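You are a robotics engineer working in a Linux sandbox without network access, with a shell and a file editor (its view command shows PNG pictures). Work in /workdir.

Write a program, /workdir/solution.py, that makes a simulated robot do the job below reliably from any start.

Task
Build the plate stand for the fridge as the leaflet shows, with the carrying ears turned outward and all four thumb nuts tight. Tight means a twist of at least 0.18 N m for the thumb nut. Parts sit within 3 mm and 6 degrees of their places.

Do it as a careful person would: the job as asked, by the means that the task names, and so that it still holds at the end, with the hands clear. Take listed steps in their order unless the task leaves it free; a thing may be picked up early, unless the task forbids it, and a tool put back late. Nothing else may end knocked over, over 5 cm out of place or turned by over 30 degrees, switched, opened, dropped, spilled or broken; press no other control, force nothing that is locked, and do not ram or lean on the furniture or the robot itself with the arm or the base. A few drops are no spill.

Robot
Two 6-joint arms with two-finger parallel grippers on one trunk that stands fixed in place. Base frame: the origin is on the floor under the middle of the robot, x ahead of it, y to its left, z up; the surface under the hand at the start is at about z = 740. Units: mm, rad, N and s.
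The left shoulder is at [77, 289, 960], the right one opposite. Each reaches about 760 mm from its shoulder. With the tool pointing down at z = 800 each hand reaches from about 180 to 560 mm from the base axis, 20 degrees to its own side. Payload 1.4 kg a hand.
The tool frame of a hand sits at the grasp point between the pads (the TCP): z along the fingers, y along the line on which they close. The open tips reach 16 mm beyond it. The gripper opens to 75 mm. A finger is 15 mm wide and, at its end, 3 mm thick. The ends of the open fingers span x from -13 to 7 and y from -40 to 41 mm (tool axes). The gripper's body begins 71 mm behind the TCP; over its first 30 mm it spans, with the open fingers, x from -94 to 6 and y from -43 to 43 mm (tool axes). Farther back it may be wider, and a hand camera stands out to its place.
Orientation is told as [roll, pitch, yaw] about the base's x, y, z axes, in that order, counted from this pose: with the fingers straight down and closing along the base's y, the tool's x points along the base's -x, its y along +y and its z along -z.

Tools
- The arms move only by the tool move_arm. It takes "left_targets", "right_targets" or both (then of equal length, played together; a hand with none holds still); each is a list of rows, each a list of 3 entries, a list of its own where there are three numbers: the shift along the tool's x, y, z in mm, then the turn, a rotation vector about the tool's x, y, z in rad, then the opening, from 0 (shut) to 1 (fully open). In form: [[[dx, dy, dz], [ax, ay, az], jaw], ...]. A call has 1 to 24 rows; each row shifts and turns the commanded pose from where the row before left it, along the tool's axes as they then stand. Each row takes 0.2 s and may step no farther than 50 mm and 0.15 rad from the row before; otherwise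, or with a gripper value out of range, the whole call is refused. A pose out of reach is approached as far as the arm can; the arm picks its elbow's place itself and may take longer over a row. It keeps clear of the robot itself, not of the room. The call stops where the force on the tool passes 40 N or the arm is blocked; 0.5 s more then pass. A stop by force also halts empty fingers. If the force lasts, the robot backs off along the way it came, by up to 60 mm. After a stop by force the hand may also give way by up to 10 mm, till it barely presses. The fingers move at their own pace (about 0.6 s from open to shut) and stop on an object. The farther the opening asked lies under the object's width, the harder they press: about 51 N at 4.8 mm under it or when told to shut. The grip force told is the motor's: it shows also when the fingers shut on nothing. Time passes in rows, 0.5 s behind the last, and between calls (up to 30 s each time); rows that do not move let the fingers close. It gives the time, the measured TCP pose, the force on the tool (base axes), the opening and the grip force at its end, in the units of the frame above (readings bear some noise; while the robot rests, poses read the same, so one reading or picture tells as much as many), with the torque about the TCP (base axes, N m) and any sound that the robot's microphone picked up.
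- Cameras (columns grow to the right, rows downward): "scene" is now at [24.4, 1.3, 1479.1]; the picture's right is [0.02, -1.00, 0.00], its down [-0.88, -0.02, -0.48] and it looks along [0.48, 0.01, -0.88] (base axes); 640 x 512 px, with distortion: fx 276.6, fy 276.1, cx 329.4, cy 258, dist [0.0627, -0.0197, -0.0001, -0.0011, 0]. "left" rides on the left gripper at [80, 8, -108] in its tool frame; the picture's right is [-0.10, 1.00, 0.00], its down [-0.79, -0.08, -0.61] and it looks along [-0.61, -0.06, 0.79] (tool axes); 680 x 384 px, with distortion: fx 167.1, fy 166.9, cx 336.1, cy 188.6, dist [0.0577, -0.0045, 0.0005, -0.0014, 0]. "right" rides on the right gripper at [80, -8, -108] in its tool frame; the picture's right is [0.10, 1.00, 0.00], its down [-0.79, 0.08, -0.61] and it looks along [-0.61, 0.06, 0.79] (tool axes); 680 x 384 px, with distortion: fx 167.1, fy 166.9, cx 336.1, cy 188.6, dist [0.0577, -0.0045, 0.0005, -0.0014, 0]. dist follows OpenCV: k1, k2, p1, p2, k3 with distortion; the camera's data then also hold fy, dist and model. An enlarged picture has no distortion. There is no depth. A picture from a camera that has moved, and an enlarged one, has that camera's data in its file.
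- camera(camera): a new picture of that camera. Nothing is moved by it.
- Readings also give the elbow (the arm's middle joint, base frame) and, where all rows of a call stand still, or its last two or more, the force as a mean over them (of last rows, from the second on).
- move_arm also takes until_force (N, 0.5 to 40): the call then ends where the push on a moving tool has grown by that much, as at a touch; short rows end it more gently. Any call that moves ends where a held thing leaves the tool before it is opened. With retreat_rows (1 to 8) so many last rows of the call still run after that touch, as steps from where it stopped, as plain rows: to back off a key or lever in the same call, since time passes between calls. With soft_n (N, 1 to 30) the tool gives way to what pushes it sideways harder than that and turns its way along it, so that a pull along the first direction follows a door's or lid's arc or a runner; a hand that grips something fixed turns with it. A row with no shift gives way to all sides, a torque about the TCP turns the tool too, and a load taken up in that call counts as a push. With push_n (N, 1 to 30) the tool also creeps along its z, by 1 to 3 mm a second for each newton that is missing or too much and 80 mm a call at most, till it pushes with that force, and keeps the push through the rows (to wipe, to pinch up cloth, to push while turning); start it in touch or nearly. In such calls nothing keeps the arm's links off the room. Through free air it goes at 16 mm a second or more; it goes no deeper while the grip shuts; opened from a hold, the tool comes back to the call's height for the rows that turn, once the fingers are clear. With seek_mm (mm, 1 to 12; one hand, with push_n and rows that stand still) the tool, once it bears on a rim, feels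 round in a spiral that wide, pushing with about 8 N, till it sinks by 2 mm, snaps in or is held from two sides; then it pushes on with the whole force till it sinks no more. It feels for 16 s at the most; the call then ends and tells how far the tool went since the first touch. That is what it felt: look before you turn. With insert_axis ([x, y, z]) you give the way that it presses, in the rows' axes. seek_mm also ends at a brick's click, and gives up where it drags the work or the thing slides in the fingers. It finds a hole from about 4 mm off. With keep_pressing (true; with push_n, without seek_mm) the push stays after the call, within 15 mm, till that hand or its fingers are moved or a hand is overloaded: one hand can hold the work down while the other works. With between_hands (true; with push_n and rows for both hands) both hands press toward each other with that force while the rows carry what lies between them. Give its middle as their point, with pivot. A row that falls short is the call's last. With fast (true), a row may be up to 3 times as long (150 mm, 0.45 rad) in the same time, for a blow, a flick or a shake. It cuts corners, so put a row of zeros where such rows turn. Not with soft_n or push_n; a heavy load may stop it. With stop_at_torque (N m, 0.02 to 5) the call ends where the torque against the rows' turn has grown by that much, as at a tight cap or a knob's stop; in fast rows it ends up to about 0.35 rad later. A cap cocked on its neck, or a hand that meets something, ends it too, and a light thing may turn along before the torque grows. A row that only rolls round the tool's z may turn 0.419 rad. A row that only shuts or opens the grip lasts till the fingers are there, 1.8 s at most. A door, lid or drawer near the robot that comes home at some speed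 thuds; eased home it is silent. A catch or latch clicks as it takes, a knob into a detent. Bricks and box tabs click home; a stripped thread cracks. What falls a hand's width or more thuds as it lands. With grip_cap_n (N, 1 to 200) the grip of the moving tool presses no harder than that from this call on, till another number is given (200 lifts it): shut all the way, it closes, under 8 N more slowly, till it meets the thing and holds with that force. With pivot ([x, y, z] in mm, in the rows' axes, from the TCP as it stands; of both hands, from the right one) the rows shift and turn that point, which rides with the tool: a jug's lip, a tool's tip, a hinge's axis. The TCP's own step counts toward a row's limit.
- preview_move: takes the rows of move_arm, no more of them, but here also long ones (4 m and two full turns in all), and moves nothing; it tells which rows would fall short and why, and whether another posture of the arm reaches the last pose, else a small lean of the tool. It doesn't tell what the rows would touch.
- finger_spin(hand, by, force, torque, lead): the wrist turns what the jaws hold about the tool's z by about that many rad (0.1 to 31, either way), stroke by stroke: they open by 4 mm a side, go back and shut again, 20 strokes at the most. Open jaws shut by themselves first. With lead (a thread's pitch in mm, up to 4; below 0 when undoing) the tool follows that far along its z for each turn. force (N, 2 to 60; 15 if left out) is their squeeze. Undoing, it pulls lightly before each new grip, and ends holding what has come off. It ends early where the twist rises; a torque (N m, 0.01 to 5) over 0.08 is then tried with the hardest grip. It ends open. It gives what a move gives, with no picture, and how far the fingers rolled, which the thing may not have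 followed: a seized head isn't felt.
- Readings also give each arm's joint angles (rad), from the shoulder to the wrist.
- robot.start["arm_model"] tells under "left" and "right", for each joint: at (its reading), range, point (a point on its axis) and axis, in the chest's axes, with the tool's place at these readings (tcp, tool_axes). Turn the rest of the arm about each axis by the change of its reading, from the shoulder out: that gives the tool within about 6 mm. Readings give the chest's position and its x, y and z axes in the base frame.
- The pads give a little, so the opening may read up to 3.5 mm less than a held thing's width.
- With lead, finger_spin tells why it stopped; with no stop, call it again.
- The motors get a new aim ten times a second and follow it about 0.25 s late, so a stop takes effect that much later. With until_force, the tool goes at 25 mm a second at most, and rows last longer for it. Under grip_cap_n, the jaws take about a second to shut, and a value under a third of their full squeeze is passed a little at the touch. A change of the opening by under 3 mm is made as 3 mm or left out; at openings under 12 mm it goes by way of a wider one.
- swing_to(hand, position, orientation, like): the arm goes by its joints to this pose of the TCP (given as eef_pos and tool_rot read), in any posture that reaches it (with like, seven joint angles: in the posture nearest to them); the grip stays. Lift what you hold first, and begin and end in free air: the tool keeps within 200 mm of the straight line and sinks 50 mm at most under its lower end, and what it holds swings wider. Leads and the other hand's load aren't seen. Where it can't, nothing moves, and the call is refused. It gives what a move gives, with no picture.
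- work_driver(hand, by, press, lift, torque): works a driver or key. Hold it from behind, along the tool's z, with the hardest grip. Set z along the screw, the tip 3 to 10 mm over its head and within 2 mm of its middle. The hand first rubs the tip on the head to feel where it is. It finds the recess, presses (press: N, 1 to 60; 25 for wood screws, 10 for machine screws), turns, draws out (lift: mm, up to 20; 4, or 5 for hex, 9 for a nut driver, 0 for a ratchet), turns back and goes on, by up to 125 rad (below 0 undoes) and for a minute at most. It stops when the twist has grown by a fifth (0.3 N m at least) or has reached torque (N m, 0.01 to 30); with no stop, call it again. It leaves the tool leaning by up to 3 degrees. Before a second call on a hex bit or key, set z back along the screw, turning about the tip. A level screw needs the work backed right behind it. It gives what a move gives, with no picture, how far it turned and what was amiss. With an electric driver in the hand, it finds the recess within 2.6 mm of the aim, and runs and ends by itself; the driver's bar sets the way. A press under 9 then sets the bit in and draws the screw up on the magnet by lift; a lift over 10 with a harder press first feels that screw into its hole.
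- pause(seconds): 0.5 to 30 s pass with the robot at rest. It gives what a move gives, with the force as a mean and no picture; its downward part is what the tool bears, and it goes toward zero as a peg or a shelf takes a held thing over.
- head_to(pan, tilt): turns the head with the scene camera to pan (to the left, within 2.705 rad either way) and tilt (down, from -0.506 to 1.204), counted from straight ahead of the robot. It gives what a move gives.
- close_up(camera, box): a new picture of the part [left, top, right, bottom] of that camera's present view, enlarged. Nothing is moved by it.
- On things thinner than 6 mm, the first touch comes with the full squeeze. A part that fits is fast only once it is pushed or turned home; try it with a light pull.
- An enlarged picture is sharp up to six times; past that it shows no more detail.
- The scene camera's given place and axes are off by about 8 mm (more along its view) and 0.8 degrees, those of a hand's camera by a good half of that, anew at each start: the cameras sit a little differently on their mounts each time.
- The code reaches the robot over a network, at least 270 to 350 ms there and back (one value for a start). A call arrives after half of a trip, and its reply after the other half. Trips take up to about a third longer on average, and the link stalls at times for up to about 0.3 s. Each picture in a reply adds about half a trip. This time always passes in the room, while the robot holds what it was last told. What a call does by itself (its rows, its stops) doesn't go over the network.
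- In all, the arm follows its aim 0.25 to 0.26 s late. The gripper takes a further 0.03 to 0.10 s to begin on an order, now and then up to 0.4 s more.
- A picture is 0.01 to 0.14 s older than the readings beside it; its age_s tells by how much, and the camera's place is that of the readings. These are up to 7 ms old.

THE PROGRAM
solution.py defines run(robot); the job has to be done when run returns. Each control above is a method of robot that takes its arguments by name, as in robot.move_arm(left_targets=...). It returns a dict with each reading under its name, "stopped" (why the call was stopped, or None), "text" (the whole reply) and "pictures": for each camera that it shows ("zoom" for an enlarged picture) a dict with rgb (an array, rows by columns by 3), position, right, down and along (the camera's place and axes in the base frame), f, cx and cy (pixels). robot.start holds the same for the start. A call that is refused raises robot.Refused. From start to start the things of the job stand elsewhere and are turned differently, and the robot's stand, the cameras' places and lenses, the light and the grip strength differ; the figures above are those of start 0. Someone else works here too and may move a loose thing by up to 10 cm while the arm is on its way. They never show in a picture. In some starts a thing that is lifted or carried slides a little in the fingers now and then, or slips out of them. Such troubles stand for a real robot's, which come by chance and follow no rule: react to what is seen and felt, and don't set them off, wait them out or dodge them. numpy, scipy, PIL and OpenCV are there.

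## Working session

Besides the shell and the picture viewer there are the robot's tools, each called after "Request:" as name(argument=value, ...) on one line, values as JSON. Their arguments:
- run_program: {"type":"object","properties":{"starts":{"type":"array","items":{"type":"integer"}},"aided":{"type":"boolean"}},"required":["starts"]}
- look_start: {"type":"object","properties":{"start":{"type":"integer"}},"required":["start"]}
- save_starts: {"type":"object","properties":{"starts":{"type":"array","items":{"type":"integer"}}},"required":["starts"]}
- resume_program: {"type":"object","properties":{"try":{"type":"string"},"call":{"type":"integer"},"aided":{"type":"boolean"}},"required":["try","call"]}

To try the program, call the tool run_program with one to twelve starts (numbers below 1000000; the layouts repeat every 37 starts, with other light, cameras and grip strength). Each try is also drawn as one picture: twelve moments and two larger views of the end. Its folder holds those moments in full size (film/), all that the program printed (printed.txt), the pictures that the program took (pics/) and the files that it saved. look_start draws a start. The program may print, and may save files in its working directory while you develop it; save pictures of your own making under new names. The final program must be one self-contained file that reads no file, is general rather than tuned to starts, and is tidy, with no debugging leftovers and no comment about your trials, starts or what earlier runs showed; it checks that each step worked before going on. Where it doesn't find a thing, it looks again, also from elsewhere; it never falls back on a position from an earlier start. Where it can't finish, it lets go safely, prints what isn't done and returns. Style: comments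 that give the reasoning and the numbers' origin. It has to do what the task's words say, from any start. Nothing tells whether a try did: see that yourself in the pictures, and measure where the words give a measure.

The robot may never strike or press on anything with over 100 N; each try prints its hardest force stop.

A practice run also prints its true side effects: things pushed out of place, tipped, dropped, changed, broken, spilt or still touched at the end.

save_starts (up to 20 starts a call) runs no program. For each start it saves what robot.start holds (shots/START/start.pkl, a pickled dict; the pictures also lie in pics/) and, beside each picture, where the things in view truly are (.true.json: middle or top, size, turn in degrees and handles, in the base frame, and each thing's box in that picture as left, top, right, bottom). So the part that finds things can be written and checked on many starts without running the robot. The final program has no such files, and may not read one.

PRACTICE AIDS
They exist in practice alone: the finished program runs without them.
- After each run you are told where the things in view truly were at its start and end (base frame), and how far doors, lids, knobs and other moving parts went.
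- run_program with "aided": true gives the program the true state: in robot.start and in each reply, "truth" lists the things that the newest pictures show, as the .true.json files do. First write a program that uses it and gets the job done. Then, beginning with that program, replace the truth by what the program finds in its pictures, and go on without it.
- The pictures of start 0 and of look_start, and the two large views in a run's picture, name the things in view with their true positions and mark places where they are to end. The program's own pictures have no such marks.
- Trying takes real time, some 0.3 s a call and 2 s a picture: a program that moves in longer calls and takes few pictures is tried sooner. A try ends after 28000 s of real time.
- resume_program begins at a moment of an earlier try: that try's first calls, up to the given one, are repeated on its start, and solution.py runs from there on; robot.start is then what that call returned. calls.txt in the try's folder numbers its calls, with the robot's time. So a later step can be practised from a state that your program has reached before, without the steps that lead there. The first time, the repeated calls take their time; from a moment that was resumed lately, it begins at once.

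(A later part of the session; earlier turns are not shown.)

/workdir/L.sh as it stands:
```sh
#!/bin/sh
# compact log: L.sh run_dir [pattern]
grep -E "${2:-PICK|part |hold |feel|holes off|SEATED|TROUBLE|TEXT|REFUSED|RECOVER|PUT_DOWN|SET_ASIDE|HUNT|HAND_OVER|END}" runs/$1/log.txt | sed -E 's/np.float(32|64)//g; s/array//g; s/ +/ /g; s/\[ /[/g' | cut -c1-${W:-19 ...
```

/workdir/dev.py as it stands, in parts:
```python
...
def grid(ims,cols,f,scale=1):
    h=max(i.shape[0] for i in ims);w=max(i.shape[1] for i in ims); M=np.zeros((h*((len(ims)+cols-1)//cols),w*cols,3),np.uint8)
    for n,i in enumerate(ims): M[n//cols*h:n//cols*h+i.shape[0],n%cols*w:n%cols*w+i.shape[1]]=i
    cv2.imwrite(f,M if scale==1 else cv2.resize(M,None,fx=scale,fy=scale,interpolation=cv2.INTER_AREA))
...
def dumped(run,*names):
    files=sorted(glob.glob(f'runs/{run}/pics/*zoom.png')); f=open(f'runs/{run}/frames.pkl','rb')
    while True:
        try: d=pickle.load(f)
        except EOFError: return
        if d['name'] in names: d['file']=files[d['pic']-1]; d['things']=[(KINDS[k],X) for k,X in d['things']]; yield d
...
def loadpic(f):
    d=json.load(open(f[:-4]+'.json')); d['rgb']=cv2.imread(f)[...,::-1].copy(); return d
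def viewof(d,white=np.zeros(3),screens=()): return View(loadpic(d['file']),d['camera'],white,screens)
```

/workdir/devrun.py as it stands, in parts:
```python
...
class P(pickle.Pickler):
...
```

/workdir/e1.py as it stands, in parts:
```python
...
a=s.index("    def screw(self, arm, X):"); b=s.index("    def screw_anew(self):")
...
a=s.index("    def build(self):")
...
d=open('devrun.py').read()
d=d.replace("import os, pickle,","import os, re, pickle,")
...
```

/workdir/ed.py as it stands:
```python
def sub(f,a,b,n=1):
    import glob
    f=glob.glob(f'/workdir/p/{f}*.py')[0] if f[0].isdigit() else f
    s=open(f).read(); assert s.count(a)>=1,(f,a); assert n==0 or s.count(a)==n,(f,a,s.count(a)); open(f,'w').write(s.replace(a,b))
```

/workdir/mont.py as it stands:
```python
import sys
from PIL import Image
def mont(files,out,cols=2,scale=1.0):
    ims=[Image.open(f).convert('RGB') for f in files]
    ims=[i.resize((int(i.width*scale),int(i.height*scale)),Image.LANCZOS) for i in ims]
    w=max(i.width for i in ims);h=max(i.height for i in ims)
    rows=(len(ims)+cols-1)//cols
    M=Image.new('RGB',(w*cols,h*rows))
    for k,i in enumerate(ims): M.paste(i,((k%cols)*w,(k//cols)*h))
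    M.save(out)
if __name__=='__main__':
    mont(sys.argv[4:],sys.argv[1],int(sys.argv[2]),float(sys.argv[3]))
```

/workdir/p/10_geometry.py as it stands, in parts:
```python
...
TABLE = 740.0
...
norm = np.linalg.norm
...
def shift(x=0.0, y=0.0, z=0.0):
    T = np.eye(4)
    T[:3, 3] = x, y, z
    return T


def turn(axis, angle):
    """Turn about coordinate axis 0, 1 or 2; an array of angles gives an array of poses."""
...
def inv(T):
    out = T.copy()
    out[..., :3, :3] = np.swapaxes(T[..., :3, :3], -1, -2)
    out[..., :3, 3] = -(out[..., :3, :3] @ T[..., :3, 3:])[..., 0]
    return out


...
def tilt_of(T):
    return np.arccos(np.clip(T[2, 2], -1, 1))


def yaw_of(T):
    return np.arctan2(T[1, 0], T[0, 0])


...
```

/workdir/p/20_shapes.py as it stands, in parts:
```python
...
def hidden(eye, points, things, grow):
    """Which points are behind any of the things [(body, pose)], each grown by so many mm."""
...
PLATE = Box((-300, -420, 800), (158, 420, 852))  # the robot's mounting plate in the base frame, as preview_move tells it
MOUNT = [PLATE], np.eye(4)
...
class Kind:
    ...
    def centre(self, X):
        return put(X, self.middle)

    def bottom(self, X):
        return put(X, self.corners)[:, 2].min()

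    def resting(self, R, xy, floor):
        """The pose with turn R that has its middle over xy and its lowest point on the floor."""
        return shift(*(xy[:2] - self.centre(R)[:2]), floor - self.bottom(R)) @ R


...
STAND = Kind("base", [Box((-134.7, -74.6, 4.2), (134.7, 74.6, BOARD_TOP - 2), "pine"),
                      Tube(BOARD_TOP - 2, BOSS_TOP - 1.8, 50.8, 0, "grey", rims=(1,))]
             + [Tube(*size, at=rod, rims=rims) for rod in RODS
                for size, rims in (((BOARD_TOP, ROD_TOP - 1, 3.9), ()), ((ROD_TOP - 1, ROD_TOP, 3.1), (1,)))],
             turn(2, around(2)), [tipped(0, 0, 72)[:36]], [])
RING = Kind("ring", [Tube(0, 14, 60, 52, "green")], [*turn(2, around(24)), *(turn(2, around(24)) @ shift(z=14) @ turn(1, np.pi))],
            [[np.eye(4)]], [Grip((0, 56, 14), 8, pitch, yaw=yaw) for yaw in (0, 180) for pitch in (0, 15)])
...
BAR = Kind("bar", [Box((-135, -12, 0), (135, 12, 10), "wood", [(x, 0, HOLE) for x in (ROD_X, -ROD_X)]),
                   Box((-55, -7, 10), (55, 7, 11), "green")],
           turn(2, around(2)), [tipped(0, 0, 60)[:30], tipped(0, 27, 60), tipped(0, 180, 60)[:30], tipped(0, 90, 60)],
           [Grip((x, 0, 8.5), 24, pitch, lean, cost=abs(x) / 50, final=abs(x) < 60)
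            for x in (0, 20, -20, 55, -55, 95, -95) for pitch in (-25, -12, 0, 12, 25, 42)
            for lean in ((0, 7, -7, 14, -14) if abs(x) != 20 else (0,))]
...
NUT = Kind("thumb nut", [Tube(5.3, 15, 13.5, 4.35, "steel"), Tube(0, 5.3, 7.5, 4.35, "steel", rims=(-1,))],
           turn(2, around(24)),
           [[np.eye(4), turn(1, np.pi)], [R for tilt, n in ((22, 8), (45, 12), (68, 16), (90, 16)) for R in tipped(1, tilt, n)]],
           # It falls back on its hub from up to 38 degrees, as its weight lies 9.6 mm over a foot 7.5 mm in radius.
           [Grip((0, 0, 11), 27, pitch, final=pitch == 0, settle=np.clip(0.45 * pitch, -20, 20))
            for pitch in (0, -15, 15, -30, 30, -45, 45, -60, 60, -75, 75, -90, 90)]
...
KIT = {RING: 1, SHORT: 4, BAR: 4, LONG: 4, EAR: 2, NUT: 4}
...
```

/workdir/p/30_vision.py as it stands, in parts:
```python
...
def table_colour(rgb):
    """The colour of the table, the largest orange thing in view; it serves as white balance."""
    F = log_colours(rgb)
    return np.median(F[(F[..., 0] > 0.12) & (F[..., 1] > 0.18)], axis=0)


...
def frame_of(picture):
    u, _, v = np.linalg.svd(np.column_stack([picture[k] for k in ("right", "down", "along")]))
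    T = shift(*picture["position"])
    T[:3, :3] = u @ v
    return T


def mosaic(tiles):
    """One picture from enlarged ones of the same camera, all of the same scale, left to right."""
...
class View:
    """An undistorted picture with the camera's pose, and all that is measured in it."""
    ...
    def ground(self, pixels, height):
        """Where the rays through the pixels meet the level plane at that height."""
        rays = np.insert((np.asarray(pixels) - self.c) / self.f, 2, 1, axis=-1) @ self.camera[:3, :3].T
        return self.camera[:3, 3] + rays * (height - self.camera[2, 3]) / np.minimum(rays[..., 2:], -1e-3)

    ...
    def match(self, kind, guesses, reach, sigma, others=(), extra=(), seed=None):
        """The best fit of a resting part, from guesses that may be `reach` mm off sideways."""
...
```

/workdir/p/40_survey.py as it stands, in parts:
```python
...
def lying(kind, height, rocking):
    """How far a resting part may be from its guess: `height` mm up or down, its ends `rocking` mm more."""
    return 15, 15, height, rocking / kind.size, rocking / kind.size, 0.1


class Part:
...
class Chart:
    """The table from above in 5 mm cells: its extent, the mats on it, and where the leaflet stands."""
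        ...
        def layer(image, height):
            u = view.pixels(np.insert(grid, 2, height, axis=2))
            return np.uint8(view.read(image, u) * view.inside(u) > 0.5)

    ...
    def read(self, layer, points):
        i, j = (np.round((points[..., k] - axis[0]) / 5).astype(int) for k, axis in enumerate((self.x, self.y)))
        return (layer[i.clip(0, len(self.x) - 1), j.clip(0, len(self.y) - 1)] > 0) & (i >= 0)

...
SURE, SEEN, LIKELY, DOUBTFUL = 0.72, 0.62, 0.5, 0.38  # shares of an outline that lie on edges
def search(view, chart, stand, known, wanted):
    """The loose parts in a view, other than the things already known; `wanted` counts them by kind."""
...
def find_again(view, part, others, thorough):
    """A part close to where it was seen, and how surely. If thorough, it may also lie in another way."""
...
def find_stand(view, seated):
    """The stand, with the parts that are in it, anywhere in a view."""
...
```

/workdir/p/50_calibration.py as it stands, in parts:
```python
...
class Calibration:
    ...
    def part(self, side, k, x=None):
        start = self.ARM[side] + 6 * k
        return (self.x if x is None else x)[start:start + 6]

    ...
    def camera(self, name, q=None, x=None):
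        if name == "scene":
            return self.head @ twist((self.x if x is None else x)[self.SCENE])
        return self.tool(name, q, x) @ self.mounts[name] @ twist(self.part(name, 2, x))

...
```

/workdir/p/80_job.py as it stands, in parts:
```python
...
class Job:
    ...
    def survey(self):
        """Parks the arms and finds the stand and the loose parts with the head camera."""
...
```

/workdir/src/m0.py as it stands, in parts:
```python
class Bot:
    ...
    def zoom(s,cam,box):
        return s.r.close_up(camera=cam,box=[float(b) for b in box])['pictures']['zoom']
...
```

```bash
cd /workdir; export OMP_NUM_THREADS=1; python mont.py tmp/a.png 3 0.75 runs/030_start{39,44,54,59,60}/ov/*bad_see_part.jpg; for s in 39 44 54 59 60; do echo == $s; W=170 ./L.sh 030_start$s "ranks|fetch|CLOSER|part |GOT|TROUBLE" | cut -c1-230; done; sed -n 87,253p p/40_survey.py
```

```text
== 39
[27 t82] TEXT ranks [((3.0), 'thumb nut', ([176., 642., 754.])), ((2.9), 'ear', ([329., 287., 760.])), ((2.8), 'ear', ([289., 442., 763.])), ((2.7), 'bar', ([568., 477., 
[27 t82] TEXT fetch thumb nut [175.6 641.74 753.67] False 0.8443223834037781
[30 t96] TROUBLE in see_part the thumb nut isn't where it was [0.18 0.13 0.52 0.23 0.21 0.22]
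[34 t101] TEXT fetch thumb nut [177.84 521.07 753.67] False 0.9221231937408447
[36 t120] TROUBLE in see_part the thumb nut isn't where it was [0.18 0.09 0.4 0.2 0.25 0.25]
[40 t126] TEXT fetch thumb nut [310.58 -71.79 755.77] False 0.6999999284744263
[43 t152] part thumb nut [310.06 -73.43 755.28] moved [-0.52 -1.64 -0.49] tilt 4 0.80 
[48 t160] TEXT GOT thumb nut
[54 t175] TEXT fetch ear [336.62 291.77 761.03] False 0.7350993156433105
[57 t187] part ear [339.71 295.01 756.3 ] moved [3.09 3.25 -4.73] tilt 3 0.69 
[62 t198] TEXT GOT ear
== 44
[25 t83] TEXT ranks [((3.9), 'ring', ([355., -500., 752.])), ((3.3), 'bar', ([609., 229., 755.])), ((2.6), 'ear', ([354., 164., 761.])), ((2.5), 'thumb nut', ([415., -306
[25 t83] TEXT fetch ring [354.92 -499.58 751.59] False 0.5114942789077759
[27 t93] TROUBLE in see_part the ring isn't where it was [0.29 0.4 ]
[31 t97] TEXT fetch ring [342.87 -505.61 753.04] False 0.4737424969673157
[33 t121] part ring [339.41 -506.37 754.04] moved [-3.45 -0.76 1. ] tilt 6 0.73 
[38 t130] TEXT GOT ring
[44 t144] TEXT fetch bar [599.45 219.83 757.82] False 0.8703656792640686
[49 t159] part bar [596.9 220.19 764.65] moved [-2.55 0.36 6.83] tilt 1 0.96 
[54 t169] TEXT GOT bar
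[60 t188] TEXT fetch ear [346.02 157.21 761.41] False 0.7635135054588318
[62 t192] part ear [344.25 158.09 765.17] moved [-1.78 0.88 3.76] tilt 1 0.62 
[67 t204] TEXT GOT ear
== 54
[27 t92] TEXT ranks [((7.9), 'long sleeve', ([158., -499., 749.])), ((2.7), 'ear', ([296., 470., 761.])), ((2.7), 'ear', ([315., 307., 762.])), ((2.3), 'thumb nut', ([442
[27 t92] TEXT fetch long sleeve [158.15 -498.85 749.2 ] False 0.6316091418266296
[29 t104] TROUBLE in see_part the long sleeve isn't where it was [0.12 0.13 0.35 0.14 0.13 0.12]
[33 t109] TEXT fetch long sleeve [183.84 -373.82 749.51] False 0.5938013792037964
[35 t132] TROUBLE in see_part the long sleeve isn't where it was [0.32 0.12 0.25 0.33 0.11 0.09]
[39 t137] TEXT fetch long sleeve [183.15 -334.11 749.61] False 0.5714285969734192
[41 t158] TROUBLE in see_part the long sleeve isn't where it was [0.59 0.08 0.59 0.08 0.11 0.03]
[45 t165] TEXT fetch long sleeve [185.2 -418.19 749.4 ] False 0.5405405163764954
[48 t188] TROUBLE in see_part the long sleeve isn't where it was [0.61 0.2 0.59 0.25 0.08 0.06]
[53 t196] TEXT fetch long sleeve [539.37 -304.06 786.93] False 0.8678528070449829
[55 t220] part long sleeve [536.7 -302.1 785.71] moved [-2.67 1.96 -1.22] tilt 1 0.97 
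[60 t228] TEXT GOT long sleeve
== 59
[27 t74] TEXT ranks [((2.6), 'bar', ([618., 448., 748.])), ((2.4), 'ear', ([262., 330., 762.])), ((1.9), 'thumb nut', ([385., -60., 758.])), ((1.9), 'ear', ([226., 503., 
[27 t74] TEXT fetch bar [617.81 447.52 747.54] False 0.7892376780509949
[30 t91] TROUBLE in see_part the bar isn't where it was [0.65 0.14 0.28 0.43 0.26 0.27]
[34 t99] TEXT fetch bar [600.65 453.07 748.85] False 0.7757847309112549
[36 t117] part bar [597.98 449.47 758.4 ] moved [-2.67 -3.6 9.54] tilt 4 0.82 
[44 t130] TEXT GOT bar
[50 t146] TEXT fetch ear [247.48 333.35 761.73] False 0.7939394116401672
[52 t150] part ear [247.57 339.83 762.35] moved [0.09 6.48 0.61] tilt 1 0.59 
[57 t162] TEXT GOT ear
== 60
[25 t79] TEXT ranks [((3.4), 'thumb nut', ([200., -153., 759.])), ((3.0), 'ear', ([211., 193., 758.])), ((2.7), 'ear', ([221., 395., 762.])), ((2.5), 'thumb nut', ([383.,
[25 t79] TEXT fetch thumb nut [199.77 -153.42 758.56] False 0.7965242862701416
[28 t94] TROUBLE in see_part the thumb nut isn't where it was [0.22 0.19 0.44 0.34 0.38 0.37]
[32 t99] TEXT fetch thumb nut [321.91 -187.5 756.22] False 0.8074467778205872
[34 t119] part thumb nut [317.81 -192. 749.14] moved [-4.09 -4.5 -7.08] tilt 9 0.98 
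[39 t127] TEXT GOT thumb nut
[46 t151] TEXT fetch ear [200.22 190.36 758.79] False 0.7400800585746765
[49 t161] part ear [196.33 190.42 757.7 ] moved [-3.88 0.05 -1.1 ] tilt 10 0.84 
[54 t170] TEXT GOT ear
[62 t208] TEXT fetch ear [212.63 392.49 762.36] False 0.74831622838974
[65 t218] part ear [211.6 391.73 760.57] moved [-1.04 -0.76 -1.78] tilt 11 0.70 
[70 t230] TEXT GOT ear
def floor_under(chart, kind, X, stand):
    """The height on which a part's lowest point probably lies."""
    x, y, _ = put(inv(stand), kind.centre(X))
    if abs(x) < 135 and abs(y) < 75:
        return TABLE + (BOSS_TOP if np.hypot(x, y) < 50 else BOARD_TOP)
    core = balls(kind.body, X)
    on_mat = chart.read(chart.mats, core[core[:, 2] - core[:, 3] < kind.bottom(X) + 5]).mean()
    # Bars and ears are laid out on rails, though an ear may have slipped off them.
    return TABLE + ramp(on_mat, 0.1, 0.6) * MAT * {BAR: 2, EAR: 1.6}.get(kind, 1)


def seed_map(view, colour, scale):
    """High where a part of that colour may be."""
    if colour != "steel":
        return view.colours[colour].copy()
    # A steel nut differs little from the mat, but it has edges that run every way.
    gx, gy = ((g / view.noise).clip(-5, 5) for g in view.slopes)
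    xx, xy, yy = (cv2.GaussianBlur((a * b).sum(2), (0, 0), 8 * scale) for a, b in ((gx, gx), (gx, gy), (gy, gy)))
    weaker = (xx + yy) / 2 - np.hypot((xx - yy) / 2, xy)
    # Its dark bore is filled in first, and then the thin seams along other things' edges are taken out.
    steel = morph(view.colours["steel"], cv2.MORPH_CLOSE, int(8 * scale), int(8 * scale))
    steel = morph(steel, cv2.MORPH_OPEN, int(10 * scale), int(10 * scale))
    return ramp(np.sqrt(weaker.clip(0)), 1.0, 2.2) * cv2.GaussianBlur(steel, (0, 0), 5 * scale)


def merit(view, kind, fit):
    """How surely a fit is a real part (0 to 1)."""
    # From close by the outline says nearly all; and in the hand's shadow, white takes on the table's colour.
    benefit = 0.8 * ramp(view.scale(fit.X[:3, 3]), 1.8, 3)
    # An outline that is mostly hidden fits anywhere.
    share = fit.count / max(1, len(view.outline([(kind.body, fit.X)])[0]))
    good = fit.good * max(benefit, ramp(fit.colour, 0.4, 0.8)) * ramp(share, 0.1, 0.6)
    if kind is NUT and good:
        # Gloss on the table and light from pine on the mat look like steel too, but they go on beyond the outline.
        pixel = view.scale(fit.X[:3, 3])
        round_it = view.silhouette(kind.body, fit.X, int(7 * pixel)) & ~view.silhouette(kind.body, fit.X, int(3 * pixel))
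        good = min(1.0, 1.15 * good) * ramp(view.colours["steel"][round_it].mean(), 0.55, 0.2)
    return float(good)


# The order of the search, the usual ways to lie first: the colour that gives a part away, over
# what radius it is averaged (mm), its least peak, and the kinds with the group of rests that may show so.
SEEDS = (("green", 4, 0.5, ((RING, 0), (BAR, 0), (EAR, 0), (EAR, 1), (BAR, 1), (EAR, 2))),
         ("black", 5, 0.6, ((LONG, 0), (LONG, 1))),
         ("white", 4, 0.5, ((SHORT, 0), (SHORT, 1))),
         ("pine", 7, 0.3, ((BAR, 2), (BAR, 3))),
         ("steel", 2, 0.3, ((NUT, 0), (NUT, 1))))
SURE, SEEN, LIKELY, DOUBTFUL = 0.72, 0.62, 0.5, 0.38  # shares of an outline that lie on edges


def search(view, chart, stand, known, wanted):
    """The loose parts in a view, other than the things already known; `wanted` counts them by kind."""
    ground = view.ground(np.dstack(np.meshgrid(*map(np.arange, view.size))), TABLE)
    # The table goes on under the mounting plate, where the chart doesn't show it.
    open_, near = chart.read(chart.table, np.maximum(ground, (200, -np.inf, 0))), ground[..., 0] < 260
    # The plate's black corners, seen from the side, can pass for parts; so it is taken to be a little longer.
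    open_[near] &= (ground[near, 0] > 100) & ~view.hidden(ground[near], [([PLATE], shift(y=y)) for y in (-16, 16)], 2)
    scale = view.scale(view.ground(view.size / 2, TABLE))
    margin, known, found = 1 + int(2 * scale), list(known), []
    # A part that has slipped may lie on the board, so of the stand only boss and rods are left out.
    for body, X in known:
        open_ &= ~view.silhouette(body[1:] if body is STAND.body else body, X, margin)
    board = view.silhouette(STAND.body[:1], stand, margin)

    def lacking(kind):
        return sum(p.kind is kind and p.good > SURE for p in found) < wanted.get(kind, 0)

    for colour, radius, least, kinds in SEEDS:
        rest = seed_map(view, colour, scale) * (open_ & ~(board & (colour == "pine")))
        for _ in range(16):
            _, height, _, seed = cv2.minMaxLoc(cv2.GaussianBlur(rest, (0, 0), radius * scale))
            if height < least or not any(lacking(kind) for kind, _ in kinds):
                break
            best = None
            for kind, which in kinds:
                if lacking(kind) and (best is None or best.good < SURE):
                    guesses = [kind.resting(R, np.zeros(2), TABLE + (BOARD_TOP if board[seed[::-1]] else 6)) for R in kind.rests[which]]
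                    guesses = [shift(*view.ground(seed, kind.centre(X)[2])[:2]) @ X for X in guesses]
                    fit = view.match(kind, guesses, 55 if colour == "green" and kind is BAR else kind.size,
                                     lying(kind, kind.size / 16, 2.5), [MOUNT, *known], seed=seed)
                    good = merit(view, kind, fit)
                    # A disc seen aslant also fits at the mirrored tilt, so a rarer way to lie has to fit clearly better.
                    needed = DOUBTFUL if best is None else best.good + 0.12 * (best.kind is kind and (kind.round or tilt_of(fit.X) > 1.2))
                    if view.silhouette(kind.body, fit.X, margin)[seed[::-1]] and good > needed:
                        best = Part(kind, fit.X, good)
            if best and not any(best.is_near(part) and best.good < part.good + 0.1 for part in found):
                # One view can't tell near from high: slide it along the ray onto what it lies on.
                lift = floor_under(chart, best.kind, best.X, stand) - best.kind.bottom(best.X)
                best.X = shift(*(view.ground(view.pixels(best.centre), best.centre[2] + lift) - best.centre)) @ best.X
                best.X = view.fit([(best.kind.body, np.eye(4))], best.X, lying(best.kind, 2, 4),
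                                  others=view.overlapping([MOUNT, *known], best.centre, best.kind.size), widths=(3, 2, 2)).X
                found = [part for part in found if not best.is_near(part)] + [best]
                if best.good > LIKELY:
                    covered = view.silhouette(*best.thing, margin)
                    open_ &= ~covered
                    rest[covered] = 0
                    known.append(best.thing)
            cv2.circle(rest, seed, int(max(16, 4 * radius) * scale), 0, -1)
    found.sort(key=lambda p: -p.good)
    return [p for kind, count in wanted.items() for p in [p for p in found if p.kind is kind][:count]]


def find_again(view, part, others, thorough):
    """A part close to where it was seen, and how surely. If thorough, it may also lie in another way."""
    kind, options = part.kind, [[part.X]]
    if thorough:
        options += [[kind.resting(R, part.centre, kind.bottom(part.X)) for R in rests] for rests in kind.rests]
    best = part.X, 0.0
    for guesses in options:
        fit = view.match(kind, guesses, 16, lying(kind, 5, 4), others)
        good = merit(view, kind, fit)
        # A flat part's outline is much the same either way up, so to be turned over it has to fit clearly better.
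        turned = kind is BAR and fit.X[:3, 2] @ part.X[:3, 2] < 0.7 or kind is EAR and tilt_of(fit.X) > 1.2 + tilt_of(best[0])
        if good > best[1] + 0.15 * turned:
            best = fit.X, good
        if best[1] > 0.8:
            break
    return best


def find_held(view, kind, tool, hold):
    """A part in the fingers. The pads leave it free to slide along them and to swivel about the closing line."""
    X, pads = tool @ inv(hold), tool @ shift(z=TIP - 7)
    sigma, scale = np.array([4, 0.7, 3, 0.015, 0.06, 0.015]), view.scale(pads[:3, 3])
    starts = [X]
    for pitch in (0, 0.07, -0.07, 0.2, -0.2):
        start = pads @ turn(1, pitch) @ inv(pads) @ X
        step = view.slide([(kind.body, start)], int(9 * scale))[1]
        starts.append(shift(*view.camera[:3, :2] @ step / scale) @ start)

    def worth(fit):
        # Seen end on, a sleeve's top alone fits at many tilts; but mostly a part stays as it was taken.
        moved = untwist(inv(pads) @ fit.X @ inv(X) @ pads)
        return fit.explained - 5 * np.log1p(np.square(moved / (5, 1, 5, 0.015, 0.015, 0.015))).sum()

    return max((view.fit([(kind.body, np.eye(4))], start, sigma, X, tool, [MOUNT], (12, 9, 6, 4, 3, 2, 2)) for start in starts), key=worth)


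def find_in_air(view, kind, X, others):
    """A part that the other hand holds out, near X."""
    scale = view.scale(kind.centre(X))
    step = view.slide([(kind.body, X)], int(min(14 * scale, 100)))[1]
    fits = [view.fit([(kind.body, np.eye(4))], start, (5, 5, 5, 0.04, 0.04, 0.04), X, others=others, widths=(14, 11, 8, 6, 4, 3, 2, 2))
            for start in (X, shift(*view.camera[:3, :2] @ step / scale) @ X)]
    return max(fits, key=lambda fit: fit.explained)


def find_stand(view, seated):
    """The stand, with the parts that are in it, anywhere in a view."""
    scale = view.scale(view.ground(view.size / 2, TABLE))
    peaks = cv2.GaussianBlur(view.colours["pine"], (0, 0), 50 * scale)
    best = None
    for _ in range(3):
        seed = cv2.minMaxLoc(peaks)[3]
        guesses = [shift(*view.ground(seed, TABLE + BOARD_TOP)[:2], TABLE) @ R for R in STAND.rests[0]]
        if seated:
            guesses += [X @ turn(2, np.pi) for X in guesses]
        fit = view.match(STAND, guesses, 110, LEVEL, extra=seated)
        fit = view.fit([(STAND.body, np.eye(4)), *seated], fit.X, LEVEL, widths=(12, 10, 8, 6, 4, 3, 2, 2))
        if best is None or fit.good > best.good:
            best = fit
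        if best.good > SURE:
            break
        cv2.circle(peaks, seed, int(120 * scale), 0, -1)
    return best
```

View /workdir/tmp/a.png

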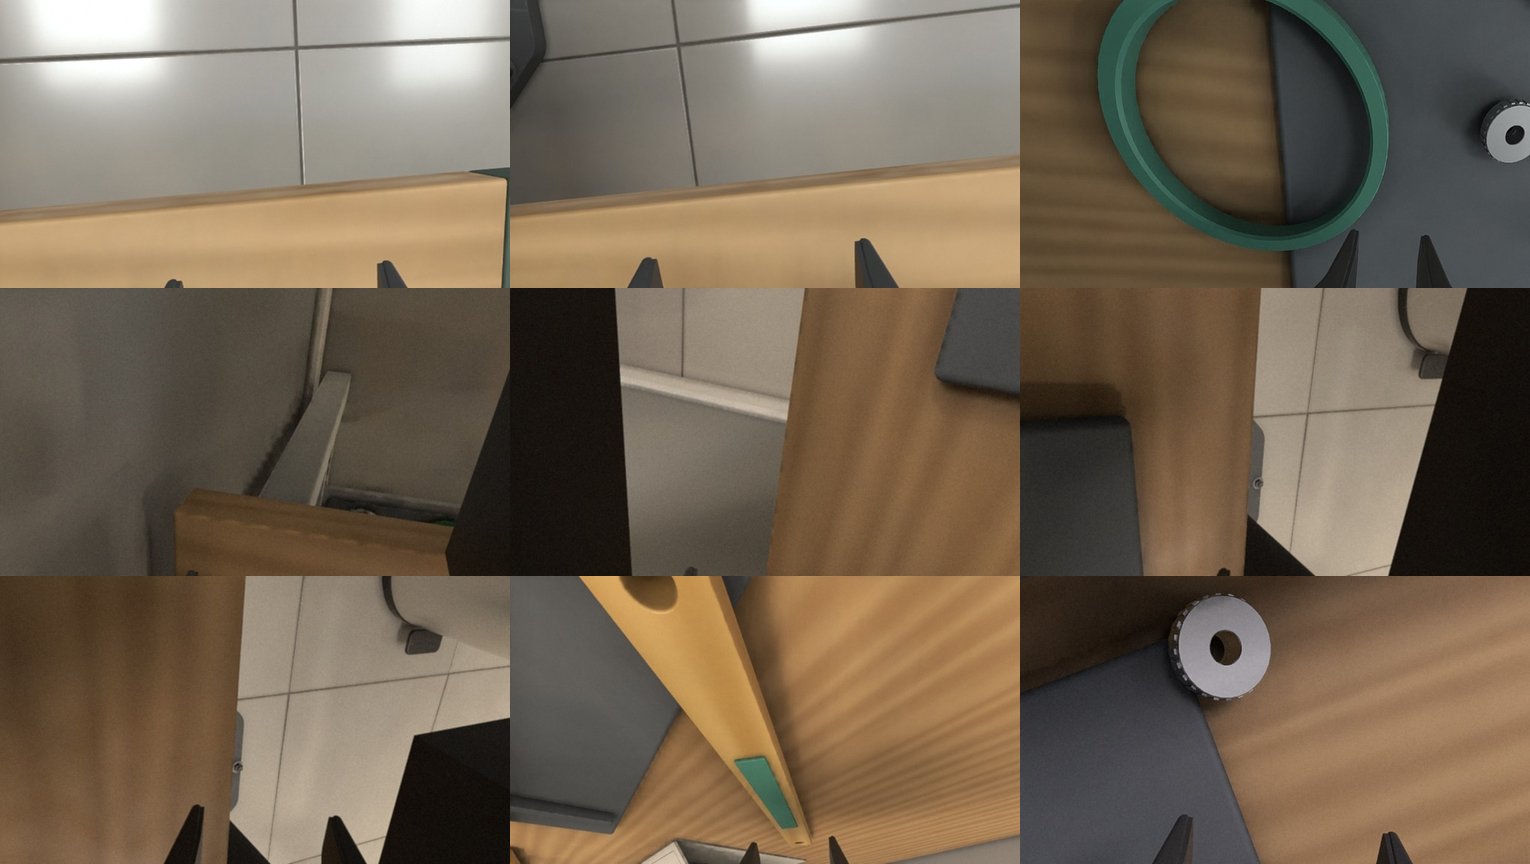

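```bash
cd /workdir; export OMP_NUM_THREADS=1; sed -n 1,86p p/40_survey.py; grep -n "def match" -A42 p/30_vision.py; python - <<'E'
from dev import *
ims=[]
for s in (39,54,60,58):
    im=cv2.imread(sorted(glob.glob(f'runs/030_start{s}/ov/*survey.jpg'))[0]); ims.append(im[300:])
grid(ims,1,'tmp/a.png')
E
```

```text
# ------------------------------------------------------------------------------------ survey

MAT = 8.0  # thickness of the kit's mats, and again the height of the rails on them
CARD, LEAN = 330.0, 0.15  # the leaflet's height at most, and how much it leans back at least
LEVEL = (20, 20, 10, 0.03, 0.03, 0.1)  # how far off the stand may seem to a camera that is a little off


def lying(kind, height, rocking):
    """How far a resting part may be from its guess: `height` mm up or down, its ends `rocking` mm more."""
    return 15, 15, height, rocking / kind.size, rocking / kind.size, 0.1


class Part:
    def __init__(self, kind, X, good=1.0, close=False):
        self.kind, self.X, self.good = kind, X, good
        self.close = close  # whether X comes from a hand's camera

    @property
    def centre(self):
        return self.kind.centre(self.X)

    @property
    def thing(self):
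        return self.kind.body, self.X

    def is_near(self, other):
        return self.kind is other.kind and norm(self.centre - other.centre) < 17


def morph(layer, operation, rows, columns):
    return cv2.morphologyEx(layer, operation, np.ones((rows, columns)))


def blobs(layer, rows, columns, least):
    """The groups of more than `least` cells, largest first, where gaps of so many cells don't part a group."""
    _, labels, stats, _ = cv2.connectedComponentsWithStats(morph(layer, cv2.MORPH_CLOSE, rows, columns))
    return [cv2.findNonZero(layer * (labels == k)) for k in 1 + np.argsort(-stats[1:, 4]) if stats[k, 4] > least]


class Chart:
    """The table from above in 5 mm cells: its extent, the mats on it, and where the leaflet stands."""

    def __init__(self, view, things):
        self.x, self.y = np.arange(150, 900, 5.0), np.arange(-800, 850, 5.0)
        grid = np.dstack(np.meshgrid(self.x, self.y, indexing="ij"))
        bare = np.uint8(~np.any([view.silhouette(body, X) for body, X in things], axis=0))

        def layer(image, height):
            u = view.pixels(np.insert(grid, 2, height, axis=2))
            return np.uint8(view.read(image, u) * view.inside(u) > 0.5)

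        wood = morph(layer(view.colours["wood"], TABLE), cv2.MORPH_OPEN, 3, 3)
        # The table is 1.2 m wide; what else is orange stands beside it.
        deep = wood.sum(0) > 25
        middle = self.y[np.convolve(deep, np.ones(240), "same").argmax()]
        self.sides = self.y[deep & (abs(self.y - middle) < 630)][[0, -1]]
        self.table = np.uint8(np.outer((self.x >= self.x[wood.sum(1) > 40][0]) & (self.x < 800),
                                       (self.y >= self.sides[0]) & (self.y <= self.sides[1])))
        inner = morph(self.table, cv2.MORPH_ERODE, 1, 9)
        # The leaflet is the one large white thing; the near edge of its outline is where it stands.
        white = layer(view.colours["white"] * bare, TABLE) & inner & (self.x > 500)[:, None]
        self.leaflet = None
        for cells in blobs(morph(white, cv2.MORPH_OPEN, 2, 7), 5, 15, 400)[:1]:
            card = cv2.fillConvexPoly(np.zeros_like(white), cv2.convexHull(cells), 1)
            near = np.where(card.any(0), self.x[card.argmax(0)], np.inf)
            foot = np.flatnonzero(near < np.median(near[np.isfinite(near)]) + 45)
            line = cv2.fitLine(np.float32(np.column_stack([self.y[foot], near[foot]])), cv2.DIST_FAIR, 3, 0.01, 0.01)[:, 0]
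            self.leaflet = np.array([(line[3] + (y - line[2]) * line[1] / line[0], y) for y in self.y[foot[[0, -1]]]])
            self.table &= 1 - morph(card, cv2.MORPH_DILATE, 3, 7)
        # The mats are the large blue-grey rectangles; parts on them cut them into strips.
        grey = layer(view.colours["grey"] * bare, TABLE + MAT) & self.table & inner
        self.mats = np.zeros_like(grey)
        for cells in blobs(morph(grey, cv2.MORPH_OPEN, 2, 7), 19, 7, 500):
            cv2.fillConvexPoly(self.mats, np.int32(np.round(cv2.boxPoints(cv2.minAreaRect(cells)))), 1)
        # Edges on the mats that are none of the things are rails and pegs.
        edges = np.float32(morph(bare, cv2.MORPH_ERODE, 9, 9) & (norm(np.dstack(view.slopes), axis=2) > 3 * view.noise))
        self.clutter = layer(2.5 * cv2.GaussianBlur(edges, (0, 0), 2), TABLE + 2 * MAT) & morph(self.mats, cv2.MORPH_ERODE, 5, 5)

    def read(self, layer, points):
        i, j = (np.round((points[..., k] - axis[0]) / 5).astype(int) for k, axis in enumerate((self.x, self.y)))
        return (layer[i.clip(0, len(self.x) - 1), j.clip(0, len(self.y) - 1)] > 0) & (i >= 0)

    def height(self, points):
        return TABLE + MAT * self.read(self.mats, points)


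258:    def match(self, kind, guesses, reach, sigma, others=(), extra=(), seed=None):
259-        """The best fit of a resting part, from guesses that may be `reach` mm off sideways."""
260-        parts = [(kind.body, np.eye(4)), *extra]
261-        others = self.overlapping(others, kind.centre(guesses[0]), kind.size + reach)
262-        tried = []
263-        for X in guesses:
264-            centre = kind.centre(X)
265-            score, step = self.slide([(body, X @ Y) for body, Y in parts], int(min(reach * self.scale(centre), 150)), seed)
266-            tried.append((score, shift(*(self.ground(self.pixels(centre) + step, centre[2]) - centre)) @ X))
267-        # The larger the thing, the farther its ends lie off when its middle is right.
268-        widths = [w for w in (12, 10, 8, 6) if w < 0.13 * kind.size * self.scale(centre)] + [4, 3, 2, 2]
269-        fits = [self.fit(parts, X, sigma, others=others, widths=widths) for _, X in sorted(tried, key=lambda t: -t[0])[:4]]
270-        for fit in fits:
271-            fit.colour = self.coloured([(body, fit.X @ Y) for body, Y in parts], others)
272-        return max(fits, key=lambda fit: fit.good + 0.5 * fit.colour)
273-
274-
```

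View /workdir/tmp/a.png

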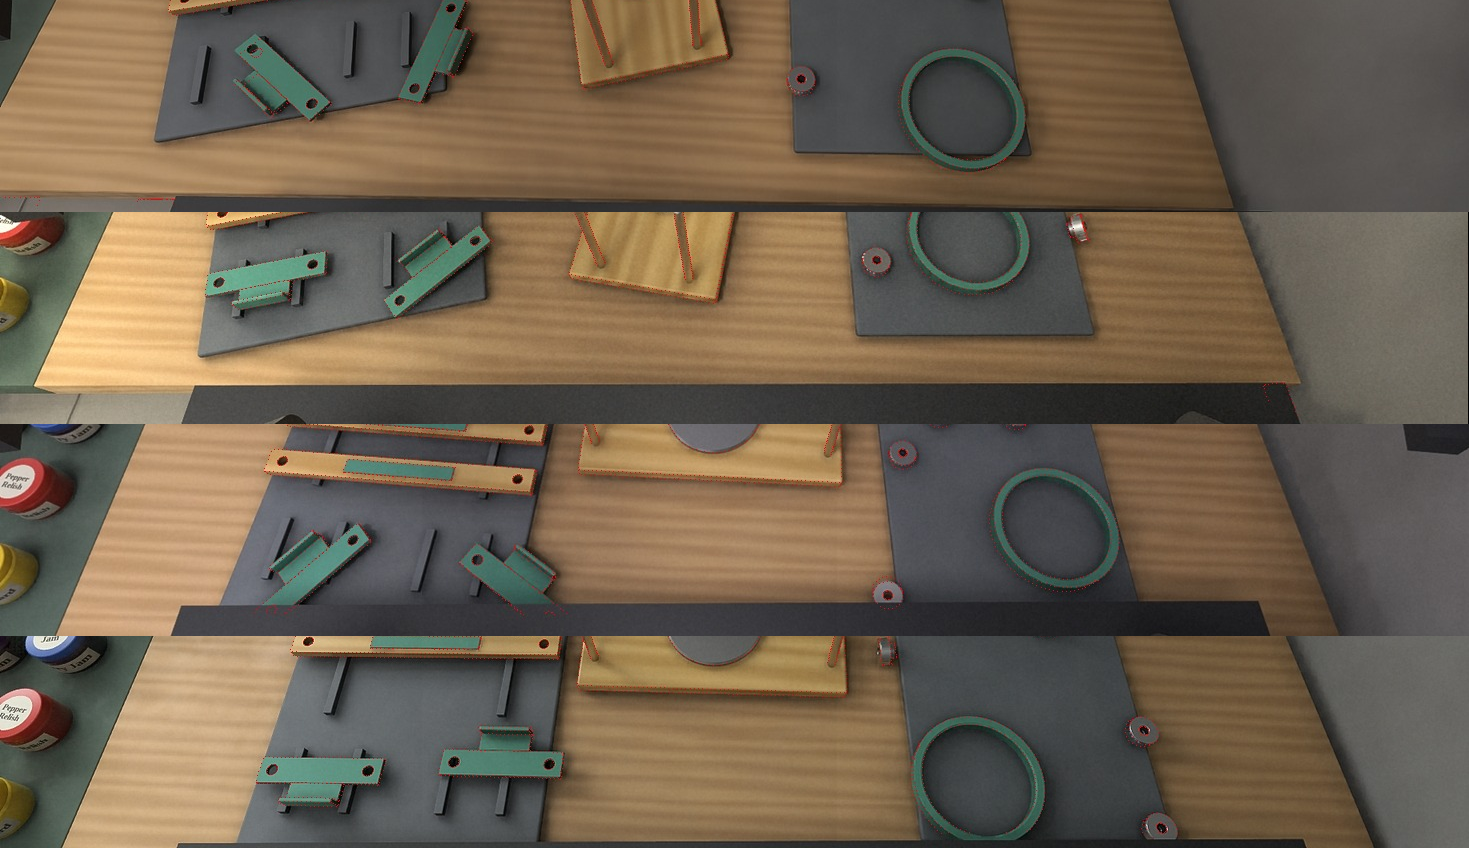

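```bash
cd /workdir; export OMP_NUM_THREADS=1; grep -m1 survey runs/030_start54/log.txt | cut -c1-900;  grep -m1 survey runs/030_start39/log.txt | cut -c1-900; python - <<'E'
from dev import *
ims=[]
for s in (39,54):
    im=cv2.imread(sorted(glob.glob(f'runs/030_start{s}/ov/*survey.jpg'))[0]); ims.append(im[30:420,650:1200])
grid(ims,2,'tmp/a.png',1.35)
E
cat t_survey.py; cat data.py | head -40
```

```text
[8 t12]  survey [424.07  71.78] 170  [('ri', 345, -234, 755, 0, 0.9), ('sh', 603, -219, 769, 1, 1.0), ('sh', 485, -202, 777, 1, 0.98), ('sh', 512, -239, 777, 1, 0.95), ('sh', 596, -174, 769, 1, 0.84), ('ba', 446, 426, 761, 0, 0.97), ('ba', 393, 415, 761, 0, 0.96), ('ba', 498, 437, 761, 0, 0.9), ('ba', 556, 453, 754, 0, 0.8), ('lo', 546, -148, 786, 1, 0.89), ('lo', 546, -310, 786, 1, 0.87), ('lo', 546, -202, 786, 1, 0.78), ('lo', 158, -498, 749, 90, 0.63), ('ea', 315, 306, 761, 6, 0.69), ('ea', 295, 469, 761, 0, 0.67), ('th', 350, -345, 760, 60, 0.93), ('th', 465, -148, 756, 6, 0.77), ('th', 315, -138, 755, 4, 0.76), ('th', 442, -316, 755, 2, 0.71)]
[8 t11]  survey [439.7  98.6] 13  [('ri', 269, -233, 755, 0, 0.92), ('sh', 571, -35, 769, 0, 0.98), ('sh', 708, -135, 769, 1, 0.98), ('sh', 639, -164, 769, 1, 0.96), ('sh', 644, -211, 769, 1, 0.96), ('ba', 455, 451, 761, 0, 0.98), ('ba', 403, 440, 761, 0, 0.96), ('ba', 508, 461, 762, 0, 0.96), ('ba', 567, 477, 753, 1, 0.85), ('lo', 528, -105, 786, 1, 0.92), ('lo', 527, -213, 786, 1, 0.9), ('lo', 528, -159, 786, 1, 0.89), ('lo', 526, -267, 786, 1, 0.84), ('ea', 329, 286, 759, 0, 0.74), ('ea', 289, 441, 763, 5, 0.67), ('th', 174, 518, 753, 78, 0.92), ('th', 175, 641, 753, 78, 0.84), ('th', 437, -167, 755, 3, 0.76), ('th', 295, -76, 755, 4, 0.73)]
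exec(open('/workdir/dev.py').read())
NAMES={'plate ring':RING,'plate bar':BAR,'carrying ear':EAR,'short sleeve':SHORT,'long sleeve':LONG,'thumb nut':NUT}
out={}
for s in map(int,sys.argv[1:]):
    t0=time.time(); P=mosaic(tiles(s)); white=table_colour(P['rgb']); tr=truth(s)
    v=View(P,frame_of(P),white); f=find_stand(v,[])
    t=[t for t in tr if t['name']=='plate stand base'][0]; B=shift(*t['centre'][:2],TABLE)@turn(2,np.radians(t['yaw']))
    if angle_between(B,f.X)>1.5: B=B@turn(2,np.pi)
    C=B@inv(f.X); v=View(P,C@frame_of(P),white,[([PLATE],np.eye(4))]); t1=time.time()
    chart=Chart(v,[(STAND.body,B)]); parts=search(v,chart,B,[(STAND.body,B)],KIT)
    chart=Chart(v,[(STAND.body,B)]+[p.thing for p in parts]); cv2.imwrite(f'tmp/ch{s}.png',np.uint8(np.dstack([chart.table*90,chart.mats*120,chart.clutter*255]))[::-1,::-1])
    print(s,'%.0fs'%(time.time()-t1),None if chart.leaflet is None else chart.leaflet.round().ravel()[:2],'min',[round(min([p.good for p in parts if p.kind is k],default=0),2) for k in KIT])
    for n,k in NAMES.items():
        mine=[p for p in parts if p.kind is k]; T=[t for t in tr if t['name']==n]; txt=''; bad=len(mine)!=KIT[k]
        for p in mine:
            d=[p.centre-t['centre'] for t in T]; d=min(d,key=norm) if d else np.ones(3)*99
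            txt+=' | %.2f T%d '%(p.good,np.degrees(tilt_of(p.X)))+('%.0f,%.0f,%.0f'%tuple(d) if norm(d)<25 else '@%.0f,%.0f'%tuple(p.centre[:2]))
            bad|=p.good<.6 or (k is not NUT and norm(d)>16) or (k is EAR and tilt_of(p.X)>1)
        if bad: print('  ','!!' if len(mine)!=KIT[k] else '  ',k.name[:5],txt)
    cv2.imwrite(f'tmp/sv{s}.png',draw(v,[(STAND.body,B)]+[p.thing for p in parts],col=(0,0,255)))
    pickle.dump((B,[(p.kind.name,p.X,p.good) for p in parts],chart.__dict__),open(f'tmp/sv{s}.pkl','wb'))
import json,glob,pickle,numpy as np
from PIL import Image
def loadpic(f):
    j={k:(np.array(v) if isinstance(v,list) else v) for k,v in json.load(open(f[:-4]+'.json')).items()}; j['rgb']=np.array(Image.open(f).convert('RGB')); return j
def tiles(s): return [loadpic(f) for f in sorted(glob.glob(f'/workdir/runs/00{4 if s<10 else 8}_start{s}/pics/*zoom.png' if s<18 else f'/workdir/runs/01[789]_start{s}/pics/*zoom.png'))[:3]]
def truth(s):
    seen=[]; s%=37
    T=[t for c in ['scene','left','right'] for t in json.load(open(f'/workdir/shots/{s}/pics/000_{c}.true.json'))['things']]
    if s>=10: T+=pickle.load(open(f'/workdir/runs/008_start{s}/log.pkl','rb'))['truth']
    for t in T:
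        if not any(u['name']==t['name'] and np.linalg.norm(np.array(u['centre'])-t['centre'])<5 for u in seen): seen.append(t)
    return seen
_tiles,_truth=tiles,truth
def tiles(s):
    if s<20 or s>36: return _tiles(s)
    d=f'024_start{s}' if s<24 else f'026_start{s}' if s<26 else f'027_start{s+37}'
    return [loadpic(f) for f in sorted(glob.glob(f'/workdir/runs/{d}/pics/*zoom.png'))[:3]]
def truth(s):
    if s<20 or s>36: return _truth(s)
    seen=[]
    for t in [t for c in ['scene','left','right'] for t in json.load(open(f'/workdir/shots/{s+37}/pics/000_{c}.true.json'))['things']]:
        if not any(u['name']==t['name'] and np.linalg.norm(np.array(u['centre'])-t['centre'])<5 for u in seen): seen.append(t)
    return seen
```

View /workdir/tmp/a.png

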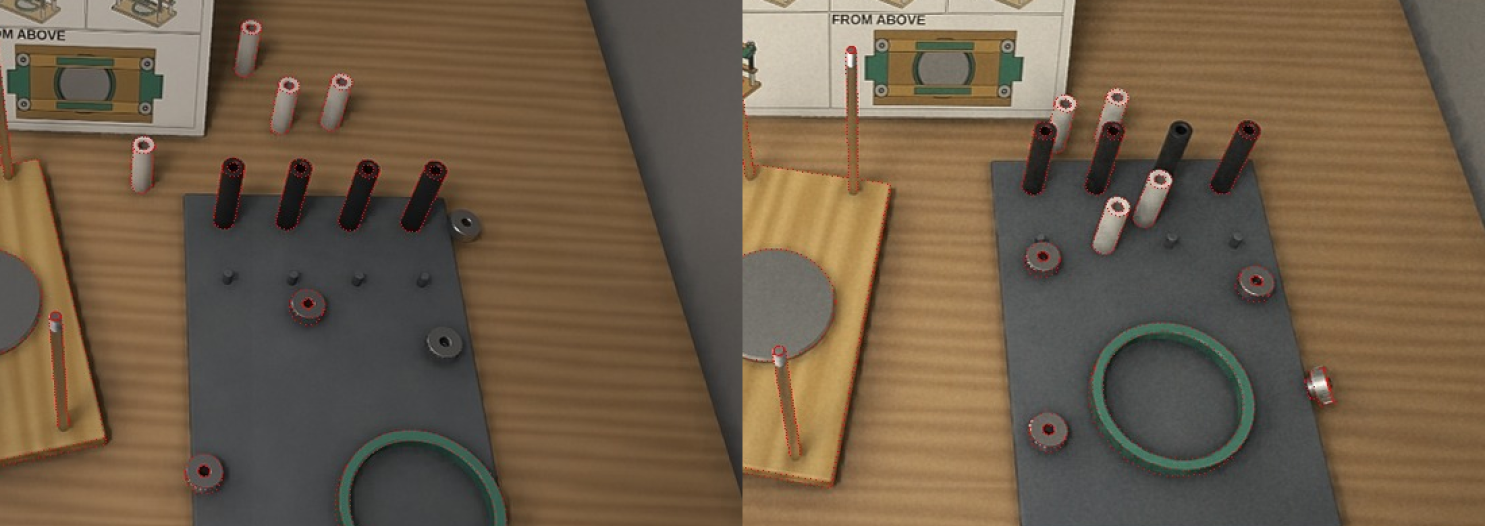

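```bash
cd /workdir; export OMP_NUM_THREADS=1; python - <<'E'
exec(open('ed.py').read())
sub('40','''        self.table = np.uint8(np.outer((self.x >= self.x[wood.sum(1) > 40][0]) & (self.x < 800),
                                       (self.y >= self.sides[0]) & (self.y <= self.sides[1])))
''','''        first = (wood.sum(1) > 40).argmax()
        self.table = np.uint8(np.outer((self.x >= self.x[first]) & (self.x < 800), (self.y >= self.sides[0]) & (self.y <= self.sides[1])))
        # Unless its near edge shows beside the mounting plate, it goes on out of the picture and under the plate.
        shown = layer(np.ones_like(view.colours["wood"]), TABLE)[max(0, first - 2), self.table[first] > 0]
        self.edge = self.x[first] if first > 1 and shown.mean() > 0.3 else 110.0
''')
sub('40','''    # The table goes on under the mounting plate, where the chart doesn't show it.
    open_, near = chart.read(chart.table, np.maximum(ground, (200, -np.inf, 0))), ground[..., 0] < 260
    # The plate's black corners, seen from the side, can pass for parts; so it is taken to be a little longer.
    open_[near] &= (ground[near, 0] > 100) & ~view.hidden(ground[near], [([PLATE], shift(y=y)) for y in (-16, 16)], 2)
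''','''    open_ = chart.read(chart.table, np.maximum(ground, (260, -np.inf, 0))) & (ground[..., 0] > chart.edge + 10)
    near, by_plate = open_ & (ground[..., 0] < 300), np.zeros_like(open_)
    open_[near] = ~view.hidden(ground[near], [MOUNT], 2)
    # The plate's black rim can pass for a long sleeve, where the camera is off by up to 2 degrees.
    by_plate[near] = view.hidden(ground[near], [MOUNT], 3 + 0.035 * norm(view.camera[:3, 3] - (PLATE.hi[0], 0, PLATE.hi[2])))
''')
sub('40','''(open_ & ~(board & (colour == "pine")))''','''(open_ & ~{"pine": board, "black": by_plate}.get(colour, np.False_))''')
sub('40','''    kind, options = part.kind, [[part.X]]
    if thorough:
        options += [[kind.resting(R, part.centre, kind.bottom(part.X)) for R in rests] for rests in kind.rests]
    best = part.X, 0.0
    for guesses in options:
        fit = view.match(kind, guesses, 16, lying(kind, 5, 4), others)
''','''    kind, options = part.kind, [([part.X], 16)]
    if thorough:
        options += [([kind.resting(R, part.centre, kind.bottom(part.X)) for R in rests], 16) for rests in kind.rests]
        # It may also lie on higher or lower ground than was thought, or somewhat farther off.
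        options.append(([shift(z=z) @ part.X for z in (0, -8, 8)], 32))
    best = part.X, 0.0
    for guesses, reach in options:
        if reach > 16 and best[1] > SEEN:
            break
        fit = view.match(kind, guesses, reach, lying(kind, 5, 4), others)
''')
E
cat > t_sv3.py <<'E'
exec(open('/workdir/dev.py').read())
for run in sys.argv[1:]:
    t0=time.time(); P=mosaic([loadpic(f) for f in sorted(glob.glob(f'runs/{run}/pics/*zoom.png'))[:3]]); white=table_colour(P['rgb'])
    v=View(P,frame_of(P),white,[MOUNT]); B=find_stand(v,[]).X; print('z %.0f'%B[2,3],end=' '); L=shift(*B[:2,3],TABLE)@turn(2,yaw_of(B)); v=View(P,L@inv(B)@frame_of(P),white,[MOUNT]); B=L
    chart=Chart(v,[(STAND.body,B)]); parts=search(v,chart,B,[(STAND.body,B)],KIT)
    print(run,'edge',chart.edge,[sum(p.kind is k for p in parts) for k in KIT],[(p.kind.name[:2],*map(int,p.centre[:2]),round(p.good,2)) for p in parts if p.centre[0]<215 or p.good<.62],flush=True)
E
(python t_sv3.py 030_start{39,54,60,58,44,56} &  python t_sv3.py 027_start{63,64,65,66,67,68}; wait)
cat > t_fa.py <<'E'
exec(open('/workdir/dev.py').read())
for run,kind,c in (('030_start44',RING,None),('030_start59',BAR,None),('030_start60',NUT,None)):
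    sv=[d for d in dumped(run,'survey')][0]; d=[d for d in dumped(run,'bad_see_part')][0]
    c={RING:(355,-500),BAR:(618,448),NUT:(200,-153)}[kind]
    X=min((X for k,X in sv['things'] if k is kind),key=lambda X:norm(kind.centre(X)[:2]-c))
    v=viewof(d,table_colour(loadpic(d['file'])['rgb'])); t=time.time(); Y,g=find_again(v,Part(kind,X),[MOUNT],True); print(run,kind.centre(X),kind.centre(Y),g,np.degrees(tilt_of(Y)),time.time()-t)
E
python t_fa.py
```

```text
z 743 027_start63 edge 200.0 [1, 4, 4, 4, 2, 4] []
z 731 030_start39 edge 185.0 [1, 4, 4, 4, 2, 4] []
z 734 027_start64 edge 190.0 [1, 4, 4, 4, 2, 4] [('th', 187, -202, 0.8), ('th', 195, -274, 0.8)]
z 742 030_start54 edge 205.0 [1, 4, 4, 4, 2, 4] [('lo', 547, -259, 0.46)]
z 734 027_start65 edge 190.0 [1, 4, 4, 4, 2, 4] []
z 732 030_start60 edge 200.0 [1, 4, 4, 4, 2, 4] [('ea', 217, 201, 0.58), ('th', 207, -146, 0.77)]
z 743 027_start66 edge 185.0 [1, 4, 4, 4, 2, 3] [('ea', 185, 283, 0.81), ('ea', 195, 461, 0.74)]
z 747 030_start58 edge 110.0 [1, 4, 3, 4, 2, 4] [('th', 186, -392, 0.59)]
z 754 027_start67 edge 190.0 [1, 4, 4, 4, 2, 4] []
z 743 027_start68 edge 190.0 [1, 4, 4, 4, 2, 4] []
z 750 030_start44 edge 240.0 [1, 4, 4, 4, 2, 4] [('ri', 358, -497, 0.54)]
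z 730 030_start56 edge 205.0 [1, 4, 4, 4, 2, 4] []
030_start44 [ 354.92 -499.58  751.59] [ 339.53 -506.97  754.77] 0.661577582359314 5.868642680731916 0.31441259384155273
030_start59 [617.81 447.52 747.54] [602.23 444.15 752.83] 0.4248490035533905 27.22149401156043 1.3666930198669434
030_start60 [ 199.77 -153.42  758.56] [ 177.44 -158.86  741.38] 0.5940675735473633 33.01916166209585 0.6501166820526123
```

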